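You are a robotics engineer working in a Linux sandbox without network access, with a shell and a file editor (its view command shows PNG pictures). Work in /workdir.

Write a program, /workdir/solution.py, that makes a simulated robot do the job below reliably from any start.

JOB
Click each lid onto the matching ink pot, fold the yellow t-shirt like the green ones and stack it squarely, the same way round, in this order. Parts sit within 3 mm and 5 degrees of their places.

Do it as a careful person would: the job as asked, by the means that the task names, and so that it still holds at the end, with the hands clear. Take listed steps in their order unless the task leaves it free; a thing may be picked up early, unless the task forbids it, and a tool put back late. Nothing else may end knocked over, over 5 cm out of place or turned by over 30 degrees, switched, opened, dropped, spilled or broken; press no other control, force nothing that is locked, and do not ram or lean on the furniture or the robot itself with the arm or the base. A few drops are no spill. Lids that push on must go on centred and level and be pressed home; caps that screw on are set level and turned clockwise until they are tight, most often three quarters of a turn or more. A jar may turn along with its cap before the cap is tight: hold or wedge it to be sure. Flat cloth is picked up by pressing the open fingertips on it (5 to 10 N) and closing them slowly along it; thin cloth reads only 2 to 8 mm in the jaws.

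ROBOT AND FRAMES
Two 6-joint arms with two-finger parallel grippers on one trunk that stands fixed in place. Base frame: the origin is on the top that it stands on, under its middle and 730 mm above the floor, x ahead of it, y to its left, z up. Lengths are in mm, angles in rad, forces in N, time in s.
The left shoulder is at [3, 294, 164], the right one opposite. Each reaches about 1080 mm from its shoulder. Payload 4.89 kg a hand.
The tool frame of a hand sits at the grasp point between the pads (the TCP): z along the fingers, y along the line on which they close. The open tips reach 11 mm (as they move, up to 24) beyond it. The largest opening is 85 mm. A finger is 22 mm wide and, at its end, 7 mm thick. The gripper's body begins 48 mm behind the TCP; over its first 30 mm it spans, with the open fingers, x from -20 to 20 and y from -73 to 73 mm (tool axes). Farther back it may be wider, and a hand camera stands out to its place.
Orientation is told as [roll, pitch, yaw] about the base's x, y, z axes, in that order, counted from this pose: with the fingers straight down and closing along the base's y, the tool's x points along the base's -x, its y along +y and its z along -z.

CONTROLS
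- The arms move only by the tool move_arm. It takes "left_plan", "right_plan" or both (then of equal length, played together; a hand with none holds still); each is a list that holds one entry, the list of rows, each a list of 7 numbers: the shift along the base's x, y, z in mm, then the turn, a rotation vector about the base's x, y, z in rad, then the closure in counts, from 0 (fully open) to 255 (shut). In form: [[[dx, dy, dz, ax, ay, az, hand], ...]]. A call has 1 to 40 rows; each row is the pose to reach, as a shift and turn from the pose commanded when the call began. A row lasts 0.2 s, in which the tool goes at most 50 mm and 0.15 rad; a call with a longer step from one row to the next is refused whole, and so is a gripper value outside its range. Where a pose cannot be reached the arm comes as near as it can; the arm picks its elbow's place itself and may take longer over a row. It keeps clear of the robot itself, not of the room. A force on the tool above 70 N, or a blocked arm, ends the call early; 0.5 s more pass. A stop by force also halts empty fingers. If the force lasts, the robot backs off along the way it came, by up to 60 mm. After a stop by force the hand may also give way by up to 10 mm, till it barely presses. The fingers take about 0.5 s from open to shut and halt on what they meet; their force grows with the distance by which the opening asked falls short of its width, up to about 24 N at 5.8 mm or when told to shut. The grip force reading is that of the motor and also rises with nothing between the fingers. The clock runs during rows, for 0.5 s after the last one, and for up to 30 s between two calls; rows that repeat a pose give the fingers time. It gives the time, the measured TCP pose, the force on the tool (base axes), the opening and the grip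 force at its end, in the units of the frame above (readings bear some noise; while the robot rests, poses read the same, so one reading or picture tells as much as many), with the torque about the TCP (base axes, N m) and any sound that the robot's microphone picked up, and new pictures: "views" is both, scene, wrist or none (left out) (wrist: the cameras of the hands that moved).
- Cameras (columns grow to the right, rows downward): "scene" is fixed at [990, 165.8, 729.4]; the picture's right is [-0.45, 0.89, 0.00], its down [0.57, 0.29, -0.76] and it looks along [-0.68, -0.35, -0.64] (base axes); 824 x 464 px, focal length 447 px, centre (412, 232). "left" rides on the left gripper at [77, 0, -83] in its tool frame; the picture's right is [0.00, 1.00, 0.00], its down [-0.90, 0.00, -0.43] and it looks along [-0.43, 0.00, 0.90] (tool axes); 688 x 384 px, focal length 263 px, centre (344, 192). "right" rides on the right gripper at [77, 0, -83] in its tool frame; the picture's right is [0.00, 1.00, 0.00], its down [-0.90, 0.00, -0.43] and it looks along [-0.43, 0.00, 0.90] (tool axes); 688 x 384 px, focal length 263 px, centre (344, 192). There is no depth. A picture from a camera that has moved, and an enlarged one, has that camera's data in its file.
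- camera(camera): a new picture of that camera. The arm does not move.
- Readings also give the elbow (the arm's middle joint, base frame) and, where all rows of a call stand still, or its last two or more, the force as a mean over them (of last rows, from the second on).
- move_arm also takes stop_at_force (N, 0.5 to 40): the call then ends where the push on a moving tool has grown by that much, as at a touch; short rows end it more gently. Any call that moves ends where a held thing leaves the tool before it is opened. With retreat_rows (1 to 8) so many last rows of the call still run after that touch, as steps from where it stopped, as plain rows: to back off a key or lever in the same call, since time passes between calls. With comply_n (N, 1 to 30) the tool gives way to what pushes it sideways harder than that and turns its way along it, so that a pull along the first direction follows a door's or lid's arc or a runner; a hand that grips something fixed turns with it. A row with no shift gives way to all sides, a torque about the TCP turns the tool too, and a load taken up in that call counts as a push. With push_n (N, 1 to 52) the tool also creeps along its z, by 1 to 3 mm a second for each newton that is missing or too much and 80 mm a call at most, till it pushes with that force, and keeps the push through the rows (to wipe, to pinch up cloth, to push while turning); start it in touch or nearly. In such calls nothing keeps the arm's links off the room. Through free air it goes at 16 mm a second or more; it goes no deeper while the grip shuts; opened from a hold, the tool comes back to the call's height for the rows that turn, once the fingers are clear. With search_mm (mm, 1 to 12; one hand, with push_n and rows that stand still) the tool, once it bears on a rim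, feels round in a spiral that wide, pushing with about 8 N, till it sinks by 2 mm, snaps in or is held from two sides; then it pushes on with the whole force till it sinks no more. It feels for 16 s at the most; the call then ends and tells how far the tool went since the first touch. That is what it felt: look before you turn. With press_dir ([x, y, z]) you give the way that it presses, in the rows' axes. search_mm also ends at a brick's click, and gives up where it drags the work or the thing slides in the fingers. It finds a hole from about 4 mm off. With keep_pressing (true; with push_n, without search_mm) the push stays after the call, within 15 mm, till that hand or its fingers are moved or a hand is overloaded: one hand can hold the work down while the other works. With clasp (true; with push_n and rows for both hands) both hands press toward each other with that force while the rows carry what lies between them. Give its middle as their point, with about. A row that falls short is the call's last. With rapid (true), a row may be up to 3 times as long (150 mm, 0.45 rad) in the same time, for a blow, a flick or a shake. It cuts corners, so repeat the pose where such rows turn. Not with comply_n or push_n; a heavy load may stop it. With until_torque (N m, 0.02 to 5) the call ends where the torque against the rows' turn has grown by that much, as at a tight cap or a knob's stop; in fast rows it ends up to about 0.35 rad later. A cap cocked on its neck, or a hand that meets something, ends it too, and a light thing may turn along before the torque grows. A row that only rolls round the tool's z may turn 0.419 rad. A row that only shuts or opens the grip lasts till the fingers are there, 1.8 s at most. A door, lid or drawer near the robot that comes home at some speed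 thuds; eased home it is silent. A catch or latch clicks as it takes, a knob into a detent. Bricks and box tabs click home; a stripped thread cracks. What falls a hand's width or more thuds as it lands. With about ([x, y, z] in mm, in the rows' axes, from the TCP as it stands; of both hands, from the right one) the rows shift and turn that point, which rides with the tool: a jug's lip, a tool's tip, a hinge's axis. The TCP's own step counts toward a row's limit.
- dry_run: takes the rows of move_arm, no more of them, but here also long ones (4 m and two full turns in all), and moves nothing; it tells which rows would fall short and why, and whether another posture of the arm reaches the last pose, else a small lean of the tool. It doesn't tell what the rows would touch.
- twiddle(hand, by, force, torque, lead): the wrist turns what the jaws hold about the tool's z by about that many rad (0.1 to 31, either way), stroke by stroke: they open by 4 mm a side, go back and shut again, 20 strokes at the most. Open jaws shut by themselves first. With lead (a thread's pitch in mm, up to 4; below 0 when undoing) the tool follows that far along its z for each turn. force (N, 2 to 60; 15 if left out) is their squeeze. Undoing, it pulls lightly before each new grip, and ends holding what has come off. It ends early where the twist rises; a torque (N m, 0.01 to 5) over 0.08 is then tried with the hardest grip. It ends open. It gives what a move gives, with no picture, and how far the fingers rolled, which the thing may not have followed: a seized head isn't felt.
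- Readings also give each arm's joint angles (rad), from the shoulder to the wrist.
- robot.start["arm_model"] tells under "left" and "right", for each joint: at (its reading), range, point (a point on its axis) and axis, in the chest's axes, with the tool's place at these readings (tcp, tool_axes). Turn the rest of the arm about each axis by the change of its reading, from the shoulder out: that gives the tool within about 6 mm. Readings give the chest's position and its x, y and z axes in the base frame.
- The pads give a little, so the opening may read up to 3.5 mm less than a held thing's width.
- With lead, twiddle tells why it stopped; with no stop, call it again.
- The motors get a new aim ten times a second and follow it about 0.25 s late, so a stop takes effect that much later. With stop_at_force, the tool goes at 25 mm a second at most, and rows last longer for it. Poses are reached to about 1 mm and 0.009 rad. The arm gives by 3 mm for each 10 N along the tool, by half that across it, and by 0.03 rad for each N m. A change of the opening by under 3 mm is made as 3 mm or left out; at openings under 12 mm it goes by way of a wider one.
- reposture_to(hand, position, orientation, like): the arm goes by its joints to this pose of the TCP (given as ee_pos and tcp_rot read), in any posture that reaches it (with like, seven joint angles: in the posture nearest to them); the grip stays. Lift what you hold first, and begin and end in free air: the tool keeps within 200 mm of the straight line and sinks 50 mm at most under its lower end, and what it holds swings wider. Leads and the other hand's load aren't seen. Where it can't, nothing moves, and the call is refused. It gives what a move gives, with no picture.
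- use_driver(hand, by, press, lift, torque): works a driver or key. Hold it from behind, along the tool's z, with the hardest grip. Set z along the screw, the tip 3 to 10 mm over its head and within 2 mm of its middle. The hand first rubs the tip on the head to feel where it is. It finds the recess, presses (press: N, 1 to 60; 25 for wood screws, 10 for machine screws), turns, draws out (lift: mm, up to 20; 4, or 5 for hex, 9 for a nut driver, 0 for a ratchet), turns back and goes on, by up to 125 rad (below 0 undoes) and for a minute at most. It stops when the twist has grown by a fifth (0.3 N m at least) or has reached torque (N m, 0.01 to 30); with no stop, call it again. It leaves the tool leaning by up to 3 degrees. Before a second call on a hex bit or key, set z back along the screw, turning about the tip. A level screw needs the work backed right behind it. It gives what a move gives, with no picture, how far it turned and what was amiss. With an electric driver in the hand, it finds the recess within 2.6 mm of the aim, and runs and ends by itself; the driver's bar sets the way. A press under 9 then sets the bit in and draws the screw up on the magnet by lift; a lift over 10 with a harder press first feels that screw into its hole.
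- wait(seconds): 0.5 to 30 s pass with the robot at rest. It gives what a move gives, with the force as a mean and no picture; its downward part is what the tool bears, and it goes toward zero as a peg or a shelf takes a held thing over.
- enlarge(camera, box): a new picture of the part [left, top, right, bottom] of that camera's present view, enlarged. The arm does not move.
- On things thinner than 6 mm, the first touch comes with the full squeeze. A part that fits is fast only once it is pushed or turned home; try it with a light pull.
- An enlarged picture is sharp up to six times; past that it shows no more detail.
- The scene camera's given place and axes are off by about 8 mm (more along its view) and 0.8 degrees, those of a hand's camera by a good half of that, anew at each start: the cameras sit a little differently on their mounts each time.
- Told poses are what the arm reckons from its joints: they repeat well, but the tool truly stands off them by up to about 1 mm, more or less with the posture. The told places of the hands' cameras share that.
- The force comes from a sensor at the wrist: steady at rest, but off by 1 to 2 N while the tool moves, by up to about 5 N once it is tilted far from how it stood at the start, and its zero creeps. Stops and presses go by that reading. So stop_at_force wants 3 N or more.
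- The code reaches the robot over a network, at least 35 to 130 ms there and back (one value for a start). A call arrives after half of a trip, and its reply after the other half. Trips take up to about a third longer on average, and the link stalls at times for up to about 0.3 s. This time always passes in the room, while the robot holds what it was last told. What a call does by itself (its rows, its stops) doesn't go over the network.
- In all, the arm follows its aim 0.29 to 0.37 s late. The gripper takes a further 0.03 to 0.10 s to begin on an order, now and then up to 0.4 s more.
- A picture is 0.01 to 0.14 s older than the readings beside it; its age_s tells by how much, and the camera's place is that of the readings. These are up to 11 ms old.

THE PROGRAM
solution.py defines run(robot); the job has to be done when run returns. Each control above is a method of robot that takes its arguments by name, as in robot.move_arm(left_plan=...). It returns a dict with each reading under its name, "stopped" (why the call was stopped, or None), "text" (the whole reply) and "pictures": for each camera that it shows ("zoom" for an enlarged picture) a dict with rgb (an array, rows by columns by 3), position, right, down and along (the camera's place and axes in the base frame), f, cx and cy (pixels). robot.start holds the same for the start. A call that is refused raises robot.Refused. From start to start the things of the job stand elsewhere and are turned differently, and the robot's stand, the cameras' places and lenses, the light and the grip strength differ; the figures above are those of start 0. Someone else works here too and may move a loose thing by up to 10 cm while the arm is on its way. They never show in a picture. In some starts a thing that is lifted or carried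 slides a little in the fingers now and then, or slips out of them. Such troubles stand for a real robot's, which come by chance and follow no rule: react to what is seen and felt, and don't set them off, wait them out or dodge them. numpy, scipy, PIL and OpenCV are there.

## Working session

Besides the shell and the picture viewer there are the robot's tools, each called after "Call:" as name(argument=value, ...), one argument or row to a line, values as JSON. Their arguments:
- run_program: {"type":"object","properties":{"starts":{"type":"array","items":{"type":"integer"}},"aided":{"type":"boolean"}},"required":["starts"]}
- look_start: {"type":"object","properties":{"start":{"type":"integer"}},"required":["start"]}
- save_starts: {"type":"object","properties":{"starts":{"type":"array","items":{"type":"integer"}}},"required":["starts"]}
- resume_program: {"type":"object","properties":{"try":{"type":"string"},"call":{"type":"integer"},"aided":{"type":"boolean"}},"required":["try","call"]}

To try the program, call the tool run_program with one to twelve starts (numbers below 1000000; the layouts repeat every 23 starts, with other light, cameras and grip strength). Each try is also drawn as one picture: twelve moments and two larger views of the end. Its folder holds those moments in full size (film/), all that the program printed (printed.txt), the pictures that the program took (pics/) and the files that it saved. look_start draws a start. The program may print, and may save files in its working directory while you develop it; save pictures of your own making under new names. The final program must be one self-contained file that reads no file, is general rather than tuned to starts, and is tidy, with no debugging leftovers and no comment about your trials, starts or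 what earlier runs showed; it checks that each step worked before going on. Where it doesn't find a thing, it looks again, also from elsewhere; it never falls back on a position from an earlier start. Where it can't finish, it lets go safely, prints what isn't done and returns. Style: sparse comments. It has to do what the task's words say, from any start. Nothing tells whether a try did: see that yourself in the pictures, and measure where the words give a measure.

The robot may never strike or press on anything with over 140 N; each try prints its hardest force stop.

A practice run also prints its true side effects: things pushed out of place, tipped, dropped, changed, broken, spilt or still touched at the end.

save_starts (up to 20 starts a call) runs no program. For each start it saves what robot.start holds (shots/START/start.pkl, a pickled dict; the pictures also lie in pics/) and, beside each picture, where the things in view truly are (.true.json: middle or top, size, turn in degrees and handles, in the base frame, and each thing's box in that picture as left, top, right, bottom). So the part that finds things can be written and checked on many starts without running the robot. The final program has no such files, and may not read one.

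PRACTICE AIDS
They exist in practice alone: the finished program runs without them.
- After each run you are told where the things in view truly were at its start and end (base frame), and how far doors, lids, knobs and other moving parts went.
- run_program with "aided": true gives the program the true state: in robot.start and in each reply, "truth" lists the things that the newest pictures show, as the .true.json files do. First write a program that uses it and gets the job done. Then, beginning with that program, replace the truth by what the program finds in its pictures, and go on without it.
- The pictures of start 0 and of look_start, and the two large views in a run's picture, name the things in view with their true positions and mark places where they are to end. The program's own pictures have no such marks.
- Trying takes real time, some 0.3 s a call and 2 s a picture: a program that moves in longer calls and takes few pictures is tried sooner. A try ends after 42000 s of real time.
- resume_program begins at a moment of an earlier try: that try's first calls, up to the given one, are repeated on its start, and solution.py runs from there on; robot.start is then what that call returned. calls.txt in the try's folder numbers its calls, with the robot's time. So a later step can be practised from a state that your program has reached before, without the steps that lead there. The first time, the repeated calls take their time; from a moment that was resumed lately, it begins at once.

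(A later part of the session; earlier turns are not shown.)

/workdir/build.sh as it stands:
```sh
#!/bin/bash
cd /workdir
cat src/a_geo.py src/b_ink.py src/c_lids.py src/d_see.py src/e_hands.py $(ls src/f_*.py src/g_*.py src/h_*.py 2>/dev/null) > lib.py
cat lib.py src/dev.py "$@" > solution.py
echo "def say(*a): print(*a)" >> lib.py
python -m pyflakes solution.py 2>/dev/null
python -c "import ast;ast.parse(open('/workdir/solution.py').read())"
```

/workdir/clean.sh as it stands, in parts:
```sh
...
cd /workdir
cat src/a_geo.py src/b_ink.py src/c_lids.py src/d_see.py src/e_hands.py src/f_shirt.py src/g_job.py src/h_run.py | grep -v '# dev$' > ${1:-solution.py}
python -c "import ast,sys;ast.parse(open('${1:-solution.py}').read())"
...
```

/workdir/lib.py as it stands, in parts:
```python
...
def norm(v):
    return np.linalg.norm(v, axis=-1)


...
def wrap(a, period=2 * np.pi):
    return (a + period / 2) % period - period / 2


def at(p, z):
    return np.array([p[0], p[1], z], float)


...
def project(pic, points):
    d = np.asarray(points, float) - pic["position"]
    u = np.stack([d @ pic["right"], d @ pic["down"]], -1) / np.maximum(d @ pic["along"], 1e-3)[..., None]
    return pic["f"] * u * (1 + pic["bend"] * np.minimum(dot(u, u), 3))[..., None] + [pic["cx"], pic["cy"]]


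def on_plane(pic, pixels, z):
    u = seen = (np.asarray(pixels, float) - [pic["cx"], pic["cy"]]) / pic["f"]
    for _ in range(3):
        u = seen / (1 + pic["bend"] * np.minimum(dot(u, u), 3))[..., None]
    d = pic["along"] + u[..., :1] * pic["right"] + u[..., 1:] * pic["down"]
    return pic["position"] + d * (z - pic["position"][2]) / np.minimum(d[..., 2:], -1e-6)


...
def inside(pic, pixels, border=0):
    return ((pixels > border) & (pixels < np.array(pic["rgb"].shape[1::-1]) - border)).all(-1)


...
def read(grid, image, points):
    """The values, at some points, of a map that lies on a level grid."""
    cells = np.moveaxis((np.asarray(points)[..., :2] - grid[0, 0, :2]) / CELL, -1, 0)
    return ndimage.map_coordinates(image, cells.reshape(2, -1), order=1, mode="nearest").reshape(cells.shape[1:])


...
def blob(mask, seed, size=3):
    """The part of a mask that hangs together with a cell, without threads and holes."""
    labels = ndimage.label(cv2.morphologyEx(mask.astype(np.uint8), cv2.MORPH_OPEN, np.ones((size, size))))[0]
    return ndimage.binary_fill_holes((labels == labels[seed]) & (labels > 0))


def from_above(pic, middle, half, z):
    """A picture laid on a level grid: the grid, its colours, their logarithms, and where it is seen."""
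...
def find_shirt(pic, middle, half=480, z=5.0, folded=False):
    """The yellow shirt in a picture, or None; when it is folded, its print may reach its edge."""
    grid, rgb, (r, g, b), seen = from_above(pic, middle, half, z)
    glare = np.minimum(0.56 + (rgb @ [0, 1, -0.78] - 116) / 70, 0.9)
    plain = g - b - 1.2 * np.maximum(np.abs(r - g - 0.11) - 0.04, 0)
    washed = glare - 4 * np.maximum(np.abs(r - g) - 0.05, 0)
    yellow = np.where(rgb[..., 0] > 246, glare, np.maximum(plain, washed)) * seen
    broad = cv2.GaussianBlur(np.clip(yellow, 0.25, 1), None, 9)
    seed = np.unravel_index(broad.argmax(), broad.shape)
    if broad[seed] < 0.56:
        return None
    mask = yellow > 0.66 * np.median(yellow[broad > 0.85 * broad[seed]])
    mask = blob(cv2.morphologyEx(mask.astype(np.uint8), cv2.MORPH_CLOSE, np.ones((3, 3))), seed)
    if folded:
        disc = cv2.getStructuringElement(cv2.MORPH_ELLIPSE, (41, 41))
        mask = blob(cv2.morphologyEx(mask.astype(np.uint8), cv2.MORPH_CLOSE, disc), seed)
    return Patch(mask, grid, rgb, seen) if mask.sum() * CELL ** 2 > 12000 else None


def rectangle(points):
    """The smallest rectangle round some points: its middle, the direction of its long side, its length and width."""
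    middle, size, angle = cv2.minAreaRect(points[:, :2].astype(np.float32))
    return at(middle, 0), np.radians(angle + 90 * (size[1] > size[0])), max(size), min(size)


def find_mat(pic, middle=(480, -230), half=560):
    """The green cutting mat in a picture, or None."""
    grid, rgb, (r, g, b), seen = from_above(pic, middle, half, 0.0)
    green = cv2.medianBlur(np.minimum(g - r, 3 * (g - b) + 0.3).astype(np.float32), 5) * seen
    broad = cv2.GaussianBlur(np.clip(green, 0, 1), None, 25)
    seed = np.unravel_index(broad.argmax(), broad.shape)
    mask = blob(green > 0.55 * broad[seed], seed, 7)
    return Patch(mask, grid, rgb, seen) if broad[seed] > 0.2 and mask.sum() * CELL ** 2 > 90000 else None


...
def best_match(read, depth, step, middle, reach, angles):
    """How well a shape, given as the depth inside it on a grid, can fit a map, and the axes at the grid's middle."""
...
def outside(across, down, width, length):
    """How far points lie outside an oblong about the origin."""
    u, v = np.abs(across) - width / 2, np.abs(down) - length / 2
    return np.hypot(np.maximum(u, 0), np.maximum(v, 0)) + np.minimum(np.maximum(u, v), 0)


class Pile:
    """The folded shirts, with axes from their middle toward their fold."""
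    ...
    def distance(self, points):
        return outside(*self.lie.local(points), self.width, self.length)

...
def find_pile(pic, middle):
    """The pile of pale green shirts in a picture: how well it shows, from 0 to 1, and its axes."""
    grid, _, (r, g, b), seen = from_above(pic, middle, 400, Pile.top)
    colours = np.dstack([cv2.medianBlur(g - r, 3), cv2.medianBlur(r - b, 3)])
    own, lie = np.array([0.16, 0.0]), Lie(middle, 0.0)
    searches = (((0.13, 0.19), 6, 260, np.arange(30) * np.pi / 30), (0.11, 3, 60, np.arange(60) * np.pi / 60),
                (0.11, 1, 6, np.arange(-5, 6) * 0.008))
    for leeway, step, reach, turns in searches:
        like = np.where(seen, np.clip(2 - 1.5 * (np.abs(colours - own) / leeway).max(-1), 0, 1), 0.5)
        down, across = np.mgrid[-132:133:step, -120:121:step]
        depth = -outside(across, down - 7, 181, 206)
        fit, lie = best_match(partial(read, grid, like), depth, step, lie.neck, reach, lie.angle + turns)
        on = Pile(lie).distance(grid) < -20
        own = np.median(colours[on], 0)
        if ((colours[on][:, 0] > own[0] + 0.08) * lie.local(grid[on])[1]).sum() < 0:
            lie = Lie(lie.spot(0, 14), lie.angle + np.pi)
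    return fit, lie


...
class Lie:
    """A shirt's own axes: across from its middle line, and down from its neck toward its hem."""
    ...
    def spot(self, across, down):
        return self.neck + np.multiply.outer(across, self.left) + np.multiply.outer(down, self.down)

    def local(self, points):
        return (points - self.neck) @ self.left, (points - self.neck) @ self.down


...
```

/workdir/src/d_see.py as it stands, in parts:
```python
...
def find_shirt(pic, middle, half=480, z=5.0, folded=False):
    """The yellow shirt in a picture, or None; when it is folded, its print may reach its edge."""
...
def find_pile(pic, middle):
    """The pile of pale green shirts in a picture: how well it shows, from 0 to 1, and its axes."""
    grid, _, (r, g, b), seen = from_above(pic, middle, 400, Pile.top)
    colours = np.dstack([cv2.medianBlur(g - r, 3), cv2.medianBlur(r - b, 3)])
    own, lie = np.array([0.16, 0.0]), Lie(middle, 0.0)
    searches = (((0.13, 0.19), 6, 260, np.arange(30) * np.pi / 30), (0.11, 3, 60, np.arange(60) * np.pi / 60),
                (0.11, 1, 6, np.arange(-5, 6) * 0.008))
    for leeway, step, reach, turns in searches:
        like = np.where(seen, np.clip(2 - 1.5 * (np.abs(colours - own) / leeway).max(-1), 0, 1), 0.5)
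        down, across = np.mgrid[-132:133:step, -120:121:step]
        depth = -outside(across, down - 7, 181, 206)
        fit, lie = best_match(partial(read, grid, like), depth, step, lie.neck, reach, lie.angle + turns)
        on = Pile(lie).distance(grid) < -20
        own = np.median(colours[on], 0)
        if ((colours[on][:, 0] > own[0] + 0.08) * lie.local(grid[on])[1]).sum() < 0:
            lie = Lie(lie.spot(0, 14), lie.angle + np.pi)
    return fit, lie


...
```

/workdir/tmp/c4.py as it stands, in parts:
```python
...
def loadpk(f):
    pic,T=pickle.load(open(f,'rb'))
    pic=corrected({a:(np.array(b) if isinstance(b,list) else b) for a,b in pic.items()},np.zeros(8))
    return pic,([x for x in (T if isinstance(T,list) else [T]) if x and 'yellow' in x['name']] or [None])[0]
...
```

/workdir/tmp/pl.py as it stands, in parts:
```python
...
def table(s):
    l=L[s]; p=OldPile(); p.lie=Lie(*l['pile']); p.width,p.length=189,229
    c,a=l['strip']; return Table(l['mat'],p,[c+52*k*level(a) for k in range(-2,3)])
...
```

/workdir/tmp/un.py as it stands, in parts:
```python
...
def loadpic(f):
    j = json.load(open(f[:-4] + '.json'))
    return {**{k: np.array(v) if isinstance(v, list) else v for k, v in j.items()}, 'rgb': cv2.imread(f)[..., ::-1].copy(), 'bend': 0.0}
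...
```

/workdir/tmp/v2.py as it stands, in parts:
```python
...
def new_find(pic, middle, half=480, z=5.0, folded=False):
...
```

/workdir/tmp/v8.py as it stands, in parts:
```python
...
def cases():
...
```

```bash
cd /workdir/tmp; cat >> v8.py <<'E'
    for k in (0,1):
      for A in (np.c_[o[:,2:4],np.ones(len(o))], np.c_[o[:,3],np.ones(len(o))]):
        c=np.linalg.lstsq(A,o[:,k],rcond=None)[0]; e=o[:,k]-A@c; print(k,c,e.std().round(3),e.min().round(3),e.max().round(3),e[0].round(3))
E
python v8.py | tail -4; cat > v9.py <<'E'
from un import *
from v2 import new_find
ims=[]
for n in (169,178,199,232,300,345,382,419):
    pic=loadpic('../runs/057_start276/pics/%d_right.png'%n)
    c=pic['position']*[1,1,0]
    B=new_find(pic,c,half=380)
    im=np.ascontiguousarray(B.rgb[...,::-1]).astype(np.uint8)
    cv2.drawContours(im,cv2.findContours(B.mask.astype(np.uint8),cv2.RETR_EXTERNAL,cv2.CHAIN_APPROX_NONE)[0],-1,(255,0,0),1)
    y=cv2.applyColorMap((np.clip(B.yellow,0,1)*255).astype(np.uint8),cv2.COLORMAP_JET)
    print(n,B.level,B.sens,cv2.GaussianBlur(np.clip(B.yellow, 0.25, 1), None, 9).max())
    ims.append(np.hstack([im,y]))
cv2.imwrite('a.png',np.vstack([np.hstack(ims[i:i+2]) for i in range(0,len(ims),2)]))
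E
python v9.py
```

```text
0 [-0.06 -0.44  0.08] 0.018 -0.054 0.045 -0.054
0 [-0.4   0.07] 0.019 -0.053 0.047 -0.053
1 [0.41 1.04 0.04] 0.021 -0.053 0.056 0.013
1 [0.78 0.16] 0.027 -0.073 0.051 0.012
169 0.6094470620155334 [np.float64(6.0), np.float64(6.0)] 0.6185405462735677
178 0.6627251505851746 [np.float64(6.324555320336759), np.float64(38.2099463490856)] 0.7224822548880449
199 0.6326619386672974 [np.float64(8.94427190999916), np.float64(8.246211251235321)] 0.6583285359978862
232 0.6345332860946655 [np.float64(6.0), np.float64(14.0)] 0.652258973333035
300 0.6920065879821777 [np.float64(6.324555320336759), np.float64(10.198039027185569)] 0.7670819809655052
345 0.6490410566329956 [np.float64(6.324555320336759), np.float64(24.166091947189145)] 0.6652479766099862
382 0.7500000000000002 [np.float64(8.0), np.float64(13.416407864998739)] 0.7976859956752725
419 0.6483707427978516 [np.float64(8.0), np.float64(24.73863375370596)] 0.6779164556692578
```

```bash
cd /workdir/tmp; cat > v10.py <<'E'
from v8 import *
o=[]
for name,pic,lie in cases():
    grid,rgb,(r,g,b),seen=from_above(pic,lie.neck,400,42)
    on=(Pile(lie).distance(grid)<-20)&seen
    if not on.any(): continue
    green=cv2.GaussianBlur(np.minimum(g - r, 3 * (g - b) + 0.3)*seen,None,6)
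    m=green>np.percentile(green,95)
    o.append((np.median((g-r)[on]),np.median((r-b)[on]),np.median((g-r)[m]),np.median((r-b)[m])))
o=np.array(sorted(o)); print(len(o),o[:6],o.mean(0),o.std(0))
for k in (0,1):
  for A in (np.c_[o[:,2:4],np.ones(len(o))], np.c_[o[:,3],np.ones(len(o))]):
    c=np.linalg.lstsq(A,o[:,k],rcond=None)[0]; e=o[:,k]-A@c; print(k,c,e.std().round(3),e.min().round(3),e.max().round(3),e[0].round(3))
E
python v10.py
```

```text
303 [[-0.01  0.21  0.28  0.  ]
 [-0.01  0.21  0.26  0.04]
 [-0.01  0.21  0.26  0.05]
 [-0.01  0.21  0.29  0.02]
 [ 0.09  0.08  0.41 -0.15]
 [ 0.09  0.09  0.39 -0.15]] [ 0.15 -0.02  0.45 -0.24] [0.04 0.07 0.06 0.08]
0 [-0.11 -0.47  0.09] 0.02 -0.064 0.048 -0.064
0 [-0.41  0.06] 0.02 -0.062 0.05 -0.062
1 [0.44 1.06 0.04] 0.022 -0.079 0.069 0.044
1 [0.8  0.18] 0.026 -0.077 0.079 0.034
```

```bash
cd /workdir; cp lib.py tmp/lib_old.py; python - <<'E'
p='src/d_see.py'; s=open(p).read()
s=s.replace('''def find_mat(pic, middle=(480, -230), half=560):
    """The green cutting mat in a picture, or None."""
    grid, rgb, (r, g, b), seen = from_above(pic, middle, half, 0.0)
    green = cv2.medianBlur(np.minimum(g - r, 3 * (g - b) + 0.3).astype(np.float32), 5) * seen
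''','''def greenness(r, g, b):
    return cv2.medianBlur(np.minimum(g - r, 3 * (g - b) + 0.3).astype(np.float32), 5)


def find_mat(pic, middle=(480, -230), half=560):
    """The green cutting mat in a picture, or None."""
    grid, rgb, logs, seen = from_above(pic, middle, half, 0.0)
    green = greenness(*logs) * seen
''')
s=s.replace("broad[seed] > 0.2 and mask.sum()","broad[seed] > 0.11 and mask.sum()")
s=s.replace("if broad[seed] < 0.56:","if broad[seed] < 0.53:")
s=s.replace('''    own, lie = np.array([0.16, 0.0]), Lie(middle, 0.0)
''','''    # the mat tells how warm the light is
    green = cv2.GaussianBlur(greenness(r, g, b) * seen, None, 6)
    warmth = np.median((r - b)[green >= np.percentile(green, 95)]) + 0.24
    own, lie = np.array([0.15 - 0.52 * warmth, 0.85 * warmth - 0.01]), Lie(middle, 0.0)
''')
open(p,'w').write(s)
E
./build.sh src/xdev.py; cd tmp; cat > v11.py <<'E'
from v8 import *
import lib_old
rng=np.random.default_rng(int(sys.argv[1])); o=[]
for name,pic,lie in cases():
    if not inside(pic,project(pic,lie.neck[None])).all(): continue
    c=lie.neck+at(rng.uniform(-100,100,2),0)
    a,b=lib_old.find_pile(pic,c),find_pile(pic,c)
    o.append((round(b[0],2),round(norm(b[1].neck-lie.neck)),round(np.degrees(wrap(b[1].angle-lie.angle))),round(a[0],2),round(norm(a[1].neck-lie.neck)),name))
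for x in sorted(o)[:9]: print(*x)
print('worst place'); 
for x in sorted(o,key=lambda x:-x[1]-abs(x[2]))[:4]: print(*x)
for x in o[-4:]: print(*x)
E
python v11.py 0 > o1.txt & python v11.py 1 > o2.txt; wait; cat o1.txt; head -5 o2.txt
```

```text
0.38 23 -4 0.38 23 038_start120/p_03.pkl
0.45 81 -83 0.71 9 056_start254/p_18.pkl
0.47 62 7 0.64 3 056_start254/p_25.pkl
0.47 64 7 0.63 2 056_start254/p_17.pkl
0.47 64 7 0.63 2 056_start254/p_20.pkl
0.5 76 97 0.62 2 056_start254/p_26.pkl
0.51 76 97 0.66 2 056_start254/p_19.pkl
0.56 20 7 0.56 21 056_start254/p_21.pkl
0.59 10 85 0.59 10 056_start272/p_19.pkl
worst place
0.51 76 97 0.66 2 056_start254/p_19.pkl
0.5 76 97 0.62 2 056_start254/p_26.pkl
0.45 81 -83 0.71 9 056_start254/p_18.pkl
0.59 10 85 0.59 10 056_start272/p_19.pkl
0.89 9 0 0.43 179 057_start276/p_142
0.83 8 -1 0.54 180 057_start276/p_144
0.84 9 -1 0.52 178 057_start276/p_151
0.85 9 -2 0.52 177 057_start276/p_153
0.4 10 0 0.38 22 038_start120/p_03.pkl
0.46 62 7 0.63 1 056_start254/p_22.pkl
0.47 63 7 0.62 2 056_start254/p_23.pkl
0.47 64 7 0.63 3 056_start254/p_20.pkl
0.47 64 7 0.63 3 056_start254/p_26.pkl
```

```bash
cd /workdir/tmp; cat > v12.py <<'E'
from v8 import *
ims=[]
for name,pic,lie in cases():
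    if not any(a in name for a in sys.argv[1:]): continue
    grid,rgb,(r,g,b),seen=from_above(pic,lie.neck,300,42)
    on=(Pile(lie).distance(grid)<-20)&seen
    green=cv2.GaussianBlur(greenness(r,g,b)*seen,None,6); m=green>=np.percentile(green,91)
    print(name,np.percentile((g-r)[on],[10,50,75]),np.percentile((r-b)[on],[10,50,90]),np.median((g-r)[m]),np.median((r-b)[m]))
    J=lambda x:cv2.applyColorMap((np.clip(x,0,1)*255).astype(np.uint8),cv2.COLORMAP_JET)
    ims.append(np.hstack([rgb[...,::-1],J((g-r)+.35),J(r-b+.5),J(2*(g-r/2-b/2)+.1),J(g-b+.35)]))
cv2.imwrite('a.png',np.vstack(ims))
E
python v12.py 056_start254/p_17 056_start254/p_18 056_start272/p_19 038_start120/p_03 276/p_151
```

```text
038_start120/p_03.pkl [0.09 0.12 0.16] [0.07 0.08 0.1 ] 0.323776 -0.07389498
056_start254/p_17.pkl [0.18 0.19 0.2 ] [-0.12 -0.11 -0.09] 0.5045011 -0.34700537
056_start254/p_18.pkl [0.18 0.19 0.2 ] [-0.13 -0.11 -0.1 ] 0.5351131 -0.36381662
056_start272/p_19.pkl [0.18 0.2  0.22] [-0.16 -0.11 -0.06] 0.48154473 -0.34031558
057_start276/p_151 [-0.02 -0.01  0.  ] [0.19 0.21 0.22] 0.23711133 0.053355217
```

View /workdir/tmp/a.png

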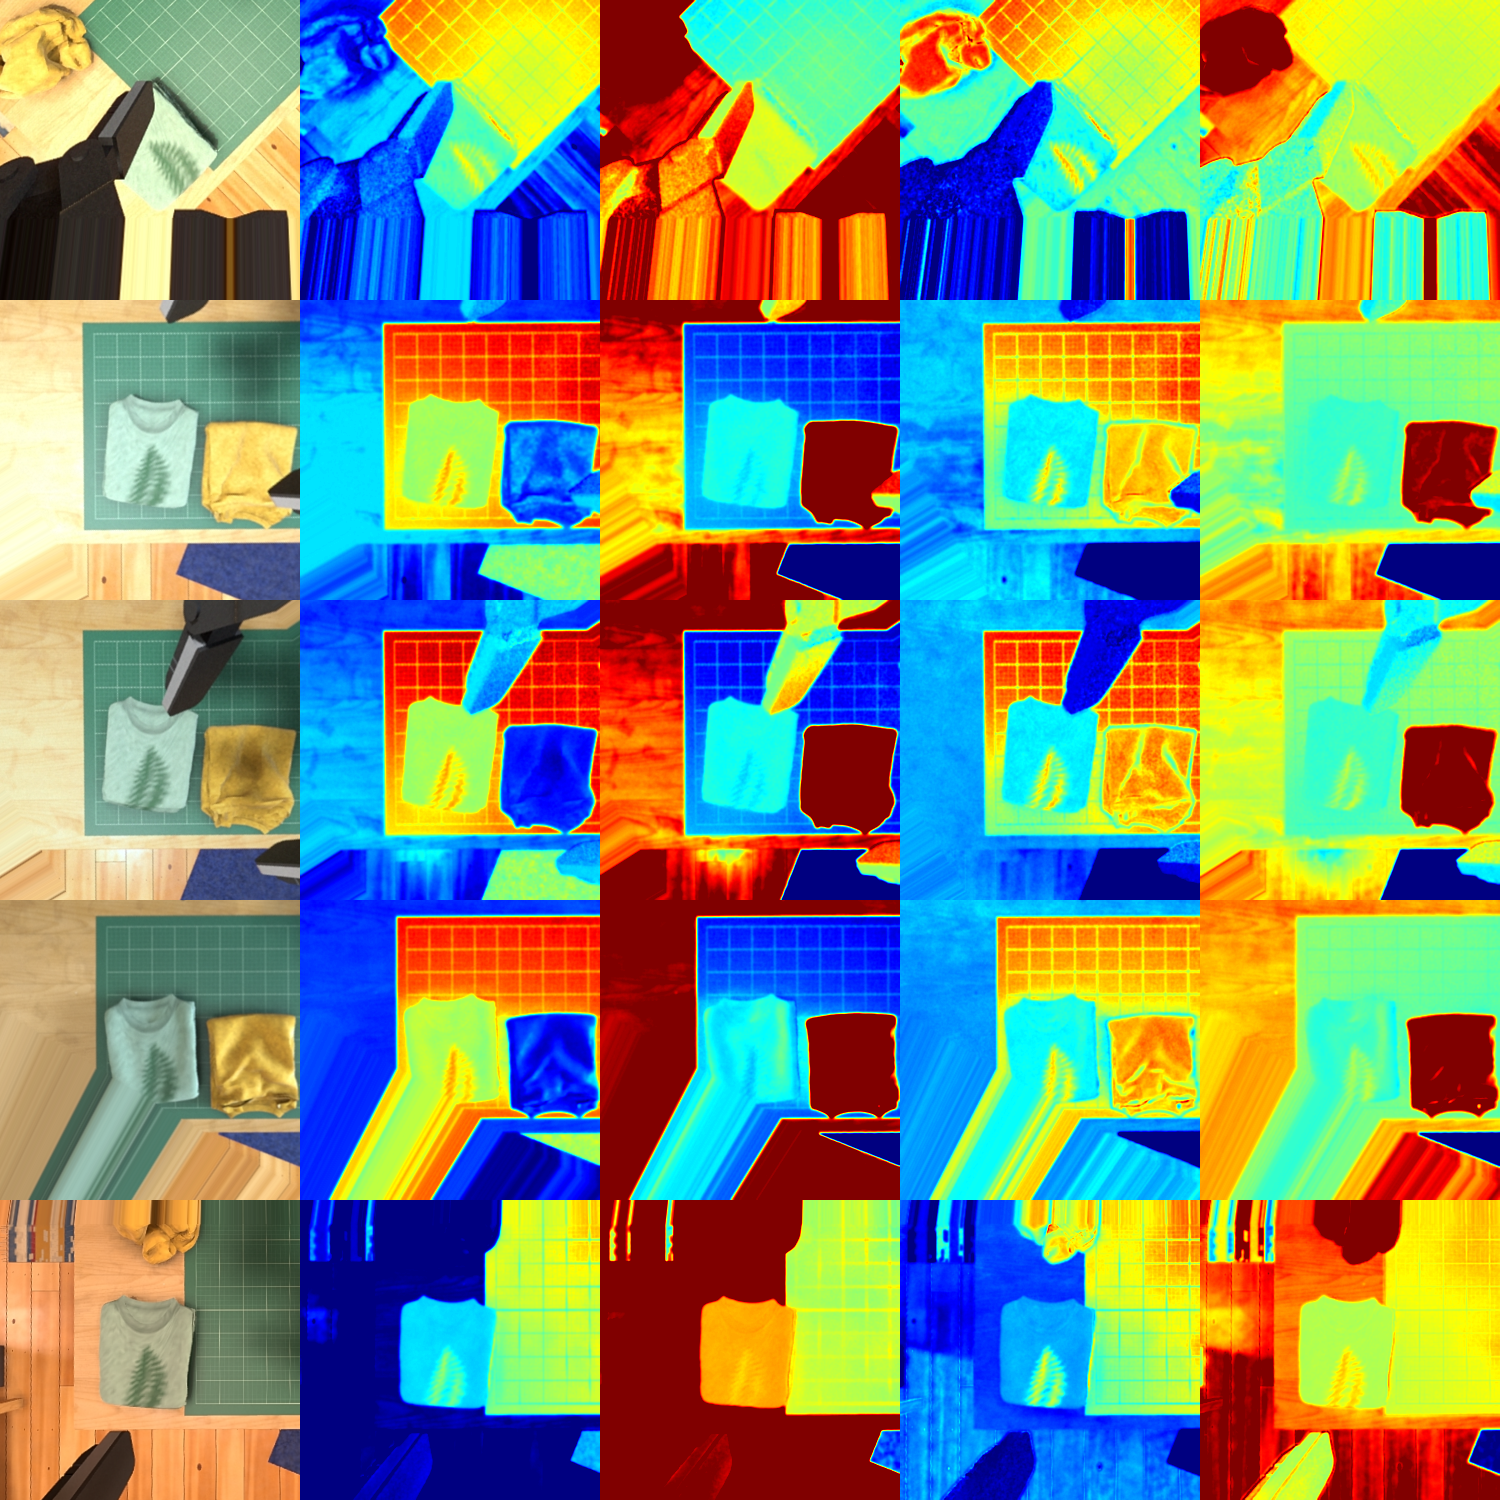

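```bash
cd /workdir/tmp; cat > v13.py <<'E'
from v8 import *
def fp(pic, middle, l1, l2, bias=0.0):
    grid, _, (r, g, b), seen = from_above(pic, middle, 400, Pile.top)
    colours = np.dstack([cv2.medianBlur(g - r, 3), cv2.medianBlur(r - b, 3)])
    green = cv2.GaussianBlur(greenness(r, g, b) * seen, None, 6)
    warmth = np.median((r - b)[green >= np.percentile(green, 95)]) + 0.24
    own, lie = np.array([0.15 - 0.52 * warmth - bias, 0.85 * warmth - 0.01+bias]), Lie(middle, 0.0)
    searches = ((l1, 6, 260, np.arange(30) * np.pi / 30), (l2, 3, 60, np.arange(60) * np.pi / 60),
                (l2, 1, 6, np.arange(-5, 6) * 0.008))
    for leeway, step, reach, turns in searches:
        like = np.where(seen, np.clip(2 - 1.5 * (np.abs(colours - own) / leeway).max(-1), 0, 1), 0.5)
        down, across = np.mgrid[-132:133:step, -120:121:step]
        depth = -outside(across, down - 7, 181, 206)
        fit, lie = best_match(partial(read, grid, like), depth, step, lie.neck, reach, lie.angle + turns)
        on = Pile(lie).distance(grid) < -20
        own = np.median(colours[on], 0)
        if ((colours[on][:, 0] > own[0] + 0.08) * lie.local(grid[on])[1]).sum() < 0:
            lie = Lie(lie.spot(0, 14), lie.angle + np.pi)
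    return fit, lie
if __name__=='__main__':
  C=[c for c in cases() if inside(c[1],project(c[1],c[2].neck[None])).all()]
  for par in eval(sys.argv[1]):
    rng=np.random.default_rng(0); o=[]
    for name,pic,lie in C:
        c=lie.neck+at(rng.uniform(-100,100,2),0)
        b=fp(pic,c,*par)
        o.append((b[0],*lie.local(b[1].neck),np.degrees(wrap(b[1].angle-lie.angle))))
    o=np.array(o); bad=(norm(o[:,1:3])>16)|(np.abs(o[:,3])>6)
    print(par,'fit pct',np.percentile(o[:,0],[0,1,3,10,50]),'mean',o[~bad,1:].mean(0),'std',o[~bad,1:].std(0),'bad',[(C[k][0],o[k].round(2).tolist()) for k in np.flatnonzero(bad)],flush=True)
E
python v13.py "[((.11,.14),.11,.015),((.11,.14),(.08,.1),.015)]" > o1.txt & python v13.py "[((.1,.13),(.065,.09),.015),((.1,.13),(.09,.08),.015)]" > o2.txt; wait; cat o1.txt o2.txt
```

```text
((0.11, 0.14), 0.11, 0.015) fit pct [0.38 0.62 0.64 0.75 0.82] mean [ 0.2  -1.57 -0.65] std [2.44 1.66 1.25] bad [('038_start120/p_03.pkl', [0.38, 22.09, -4.93, -3.71]), ('056_start254/p_21.pkl', [0.56, 18.65, -8.92, 7.0]), ('056_start272/p_19.pkl', [0.59, 5.08, -8.03, 85.0])]
((0.11, 0.14), (0.08, 0.1), 0.015) fit pct [0.42 0.67 0.73 0.75 0.8 ] mean [-0.49 -1.64 -1.11] std [2.1  1.53 0.99] bad [('056_start254/p_21.pkl', [0.55, 17.9, -6.83, 7.92]), ('056_start272/p_19.pkl', [0.59, 6.08, -7.94, 85.0])]
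((0.1, 0.13), (0.065, 0.09), 0.015) fit pct [0.41 0.62 0.7  0.74 0.78] mean [-0.45 -1.66 -1.21] std [2.17 1.48 1.13] bad [('056_start272/p_19.pkl', [0.57, 6.08, -7.94, 85.0])]
((0.1, 0.13), (0.09, 0.08), 0.015) fit pct [0.41 0.58 0.68 0.73 0.8 ] mean [-0.15 -1.72 -1.05] std [2.36 1.59 1.12] bad [('056_start254/p_21.pkl', [0.56, 17.9, -6.83, 7.92]), ('056_start272/p_19.pkl', [0.58, 6.08, -7.94, 85.0])]
```

```bash
cd /workdir; python - <<'E'
p='src/d_see.py'; s=open(p).read()
s=s.replace("np.array([0.15 - 0.52 * warmth, 0.85 * warmth - 0.01])","np.array([0.135 - 0.52 * warmth, 0.85 * warmth])")
s=s.replace('''    searches = (((0.13, 0.19), 6, 260, np.arange(30) * np.pi / 30), (0.11, 3, 60, np.arange(60) * np.pi / 60),
                (0.11, 1, 6, np.arange(-5, 6) * 0.008))
''','''    searches = (((0.11, 0.14), 6, 260, np.arange(30) * np.pi / 30),
                ((0.08, 0.1), 3, 60, np.arange(60) * np.pi / 60),
                ((0.08, 0.1), 1, 6, np.arange(-5, 6) * 0.008))
''')
open(p,'w').write(s)
p='src/g_job.py'; s=open(p).read()
s=s.replace('''lie.neck
                if fit > most:
''','''lie.neck
                if self.table.pile and lie.down @ self.table.pile.lie.down < 0.6:
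                    fit -= 0.12
                if fit > most:
''')
open(p,'w').write(s)
E
./build.sh src/xdev.py; cd tmp; cat > v14.py <<'E'
from v8 import *
import re
def cast(pic,w,g,gain=1.0):
    k=np.exp([w/2,g,-w/2])*gain
    return {**pic,'rgb':np.clip(pic['rgb']*k,0,255).astype(np.uint8)}
# starts whose own cast is near the mean
good={}
for name,pic,lie in cases():
    d=name.split('/')[0]
    if d in good: continue
    grid,rgb,(r,g,b),seen=from_above(pic,lie.neck,200,42); on=(Pile(lie).distance(grid)<-20)&seen
    if on.any(): good[d]=(np.median((r-b)[on])+.01,np.median((g-r/2-b/2)[on])-.145,pic,lie)
good={d:v for d,v in good.items() if d>'044'}
print(len(good),np.percentile([v[1] for v in good.values()],[0,5,50,95,100]))
for W,G in eval(sys.argv[1]):
    n=[0,0,0,0,0]; bad=[]
    for d,(w0,g0,pic,lie) in list(good.items())[::2]:
        w,g=W-w0,G-g0
        fit,l=find_pile(cast(pic,w,g),lie.neck+[40,40,0]); n[0]+=1; n[1]+= fit<.62 or norm(l.neck-lie.neck)>15
        for f in sorted(glob.glob('../runs/%s/v_*.pkl'%d))[::4][:5]:
            p,t=loadpk(f)
            if not t: continue
            fo='end' in f or 'home' in f
            A=find_shirt(p,t['centre'],folded=fo); B=find_shirt(cast(p,w,g),t['centre'],folded=fo)
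            if A is None: continue
            n[2]+=1; e=999 if B is None else np.abs(A.depths[A.mask^B.mask]).max(initial=0)
            if e>16: n[3]+=1; bad.append((f[8:-4],int(e),B and int(B.area-A.area)))
            if 'v_02' in f:
                a,b=find_mat(p,t['centre']),find_mat(cast(p,w,g),t['centre'])
                n[4]+= bool(a and (not b or abs(a.area-b.area)>15000))
    print(W,G,'piles %d bad %d; shirts %d bad %d; mats bad %d'%tuple(n),bad[:5],flush=True)
E
python v14.py "[(.22,0),(.3,-.05),(.3,.03),(0,-.07)]" > o1.txt & python v14.py "[(-.2,0),(-.28,-.04),(-.28,.04),(0,.07)]" > o2.txt; wait; cat o1.txt o2.txt
```

```text
81 [-0.04 -0.02  0.01  0.03  0.04]
0.22 0 piles 41 bad 0; shirts 142 bad 3; mats bad 1 [('052_start198/v_02spread', 39, -2408), ('055_start234/v_08spread', 140, 63264), ('056_start257/v_07T', 50, 1916)]
0.3 -0.05 piles 41 bad 0; shirts 142 bad 14; mats bad 8 [('045_start161/v_07spread', 36, -4220), ('045_start165/v_11side', 18, 1172), ('045_start169/v_11side', 18, 2412), ('052_start198/v_02spread', 76, -7972), ('052_start202/v_07T', 20, -3508)]
0.3 0.03 piles 41 bad 0; shirts 142 bad 10; mats bad 1 [('044_start143/v_15end', 228, 54648), ('052_start202/v_07T', 20, 632), ('054_start224/v_15end', 316, 97884), ('055_start234/v_08spread', 200, 90880), ('055_start236/v_15T', 236, 19628)]
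0 -0.07 piles 41 bad 0; shirts 142 bad 6; mats bad 1 [('045_start165/v_07T', 25, -2028), ('045_start165/v_11side', 18, -2144), ('045_start169/v_11side', 20, -1036), ('052_start196/v_12half', 24, -1652), ('055_start234/v_08spread', 58, -84528)]
81 [-0.04 -0.02  0.01  0.03  0.04]
-0.2 0 piles 41 bad 0; shirts 142 bad 9; mats bad 2 [('044_start156/v_12half', 16, -868), ('045_start165/v_07T', 34, -5280), ('045_start169/v_11side', 18, -2520), ('052_start196/v_12half', 24, -2888), ('055_start234/v_08spread', 58, -83220)]
-0.28 -0.04 piles 41 bad 0; shirts 142 bad 21; mats bad 6 [('044_start139/v_02spread', 43, -3684), ('044_start156/v_12half', 22, -1244), ('045_start165/v_07T', 35, -6660), ('045_start169/v_11side', 20, -3192), ('045_start173/v_02spread', 44, -3548)]
-0.28 0.04 piles 41 bad 0; shirts 142 bad 21; mats bad 15 [('044_start139/v_02spread', 42, -2532), ('044_start153/v_02spread', 25, -768), ('045_start165/v_02spread', 18, -608), ('045_start165/v_07T', 37, -7296), ('045_start169/v_11side', 20, -4008)]
0 0.07 piles 41 bad 0; shirts 142 bad 4; mats bad 0 [('052_start196/v_12half', 20, -744), ('055_start234/v_08spread', 42, 13968), ('055_start236/v_15T', 22, 1824), ('056_start257/v_07T', 53, 2836)]
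```

```bash
cd /workdir/tmp; cat > v15.py <<'E'
from un import *
np.set_printoptions(precision=2,suppress=True,linewidth=200)
def cast(pic,w,g):
    return {**pic,'rgb':np.clip(pic['rgb']*np.exp([w/2,g,-w/2]),0,255).astype(np.uint8)}
def fm(pic, middle, mode, half=560):
    grid, rgb, (r,g,b), seen = from_above(pic, middle, half, 0.0)
    green = greenness(r,g,b) * seen
    broad = cv2.GaussianBlur(np.clip(green, 0, 1), None, 25)
    seed = np.unravel_index(broad.argmax(), broad.shape)
    gg=cv2.GaussianBlur(green,None,6); warmth=np.median((r-b)[gg>=np.percentile(gg,95)])+.24
    thr=[0.55*broad[seed],0.25-0.5*warmth,0.23-0.5*warmth,0.8*broad[seed]-.12][mode]
    mask = blob(green > thr, seed, 7)
    return (rectangle(grid[mask]) if mask.sum()*4>90000 else None),warmth
P=[]
for d in sorted(glob.glob('../runs/0[45]*_start*')):
    F=sorted(glob.glob(d+'/pics/*.png'))
    k=[i for i,f in enumerate(F) if 'scene' in f and '/000' not in f]
    if k and len(F)>k[0]+1 and ('right' in F[k[0]+1] or 'left' in F[k[0]+1]): P.append((d[8:],loadpic(F[k[0]+1])))
print(len(P))
for WG in eval(sys.argv[1]):
    bad=[[],[],[],[]]
    for d,pic in P:
        c=on_plane(pic,np.array([344.,150.]),0)
        if WG: pic=cast(pic,WG[0]-0.85*fm(pic,c,0)[1],WG[1])
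        for m in range(4):
            R=fm(pic,c,m)[0]
            if R is None or abs(R[2]-600)>30 or abs(R[3]-450)>25: bad[m].append((d,R and (round(R[2]),round(R[3]))))
    print(WG,[len(b) for b in bad],bad[0][:3],bad[2][:3],flush=True)
E
python v15.py "[None,(.22,-.04),(.3,0)]" > o1.txt & python v15.py "[(-.2,.03),(-.2,-.03),(-.28,0)]" > o2.txt; wait; cat o1.txt o2.txt
```

```text
56
None [54, 55, 52, 52] [('044_start157', None), ('045_start181', None), ('051_start184', (558, 446))] [('044_start157', (1118, 1118)), ('045_start181', None), ('051_start184', (558, 446))]
(0.22, -0.04) [55, 55, 55, 56] [('044_start157', None), ('045_start181', None), ('051_start184', (556, 446))] [('044_start157', None), ('045_start181', (1118, 1118)), ('051_start184', (558, 446))]
(0.3, 0) [55, 53, 52, 55] [('044_start157', None), ('045_start181', None), ('051_start184', (556, 446))] [('044_start157', None), ('045_start181', (1118, 1118)), ('051_start184', (558, 446))]
56
(-0.2, 0.03) [50, 54, 51, 49] [('044_start157', None), ('045_start181', None), ('051_start184', (560, 448))] [('044_start157', None), ('045_start181', None), ('051_start184', (560, 448))]
(-0.2, -0.03) [54, 55, 55, 54] [('044_start157', None), ('045_start181', None), ('051_start184', (558, 448))] [('044_start157', None), ('045_start181', None), ('051_start184', (558, 446))]
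(-0.28, 0) [49, 56, 56, 50] [('044_start157', (462, 387)), ('045_start181', None), ('051_start184', (560, 448))] [('044_start157', None), ('045_start181', None), ('051_start184', (558, 448))]
```

```bash
cd /workdir/tmp; python - <<'E'
s=open('v15.py').read()
s=s.replace("print(len(P))","REF={d:fm(pic,on_plane(pic,np.array([344.,150.]),0),0)[0] for d,pic in P}; P=[x for x in P if REF[x[0]]]; print([(round(R[2]),round(R[3])) for R in REF.values() if R])")
s=s.replace("abs(R[2]-600)>30 or abs(R[3]-450)>25","abs(R[2]-REF[d][2])>15 or abs(R[3]-REF[d][3])>15")
open('v15.py','w').write(s)
E
python v15.py "[None,(.22,-.04),(.3,0)]" > o1.txt & python v15.py "[(-.2,.03),(-.2,-.03),(-.28,0)]" > o2.txt; wait; cat o1.txt; tail -n +2 o2.txt
```

```text
[(558, 446), (540, 448), (544, 436), (548, 436), (554, 436), (556, 445), (552, 440), (553, 444), (552, 440), (560, 448), (548, 442), (557, 445), (560, 448), (570, 458), (550, 442), (556, 444), (559, 445), (558, 448), (542, 440), (564, 450), (538, 442), (550, 440), (550, 442), (554, 444), (560, 448), (555, 445), (572, 446), (552, 442), (552, 442), (552, 444), (548, 444), (548, 440), (536, 444), (536, 442), (557, 446), (568, 450), (541, 434), (550, 440), (566, 452), (559, 447), (538, 456), (550, 442), (556, 441), (552, 444), (572, 450), (557, 448), (546, 436), (548, 440), (559, 447), (556, 448)]
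None [0, 0, 1, 1] [] [('053_start213', (575, 449))]
(0.22, -0.04) [1, 1, 0, 0] [('055_start236', (556, 446))] []
(0.3, 0) [1, 1, 1, 0] [('055_start236', (556, 446))] [('053_start213', (577, 449))]
(-0.2, 0.03) [5, 0, 3, 4] [('051_start188', (754, 440)), ('051_start190', (570, 442)), ('053_start213', (581, 450))] [('051_start188', (574, 440)), ('051_start190', (568, 442)), ('053_start213', (577, 450))]
(-0.2, -0.03) [1, 3, 1, 1] [('051_start188', (574, 440))] [('055_start236', (556, 446))]
(-0.28, 0) [8, 4, 3, 7] [('051_start188', (758, 440)), ('051_start190', (580, 442)), ('053_start209', (609, 459))] [('055_start236', (556, 446)), ('055_start237', None), ('055_start238', (492, 442))]
```

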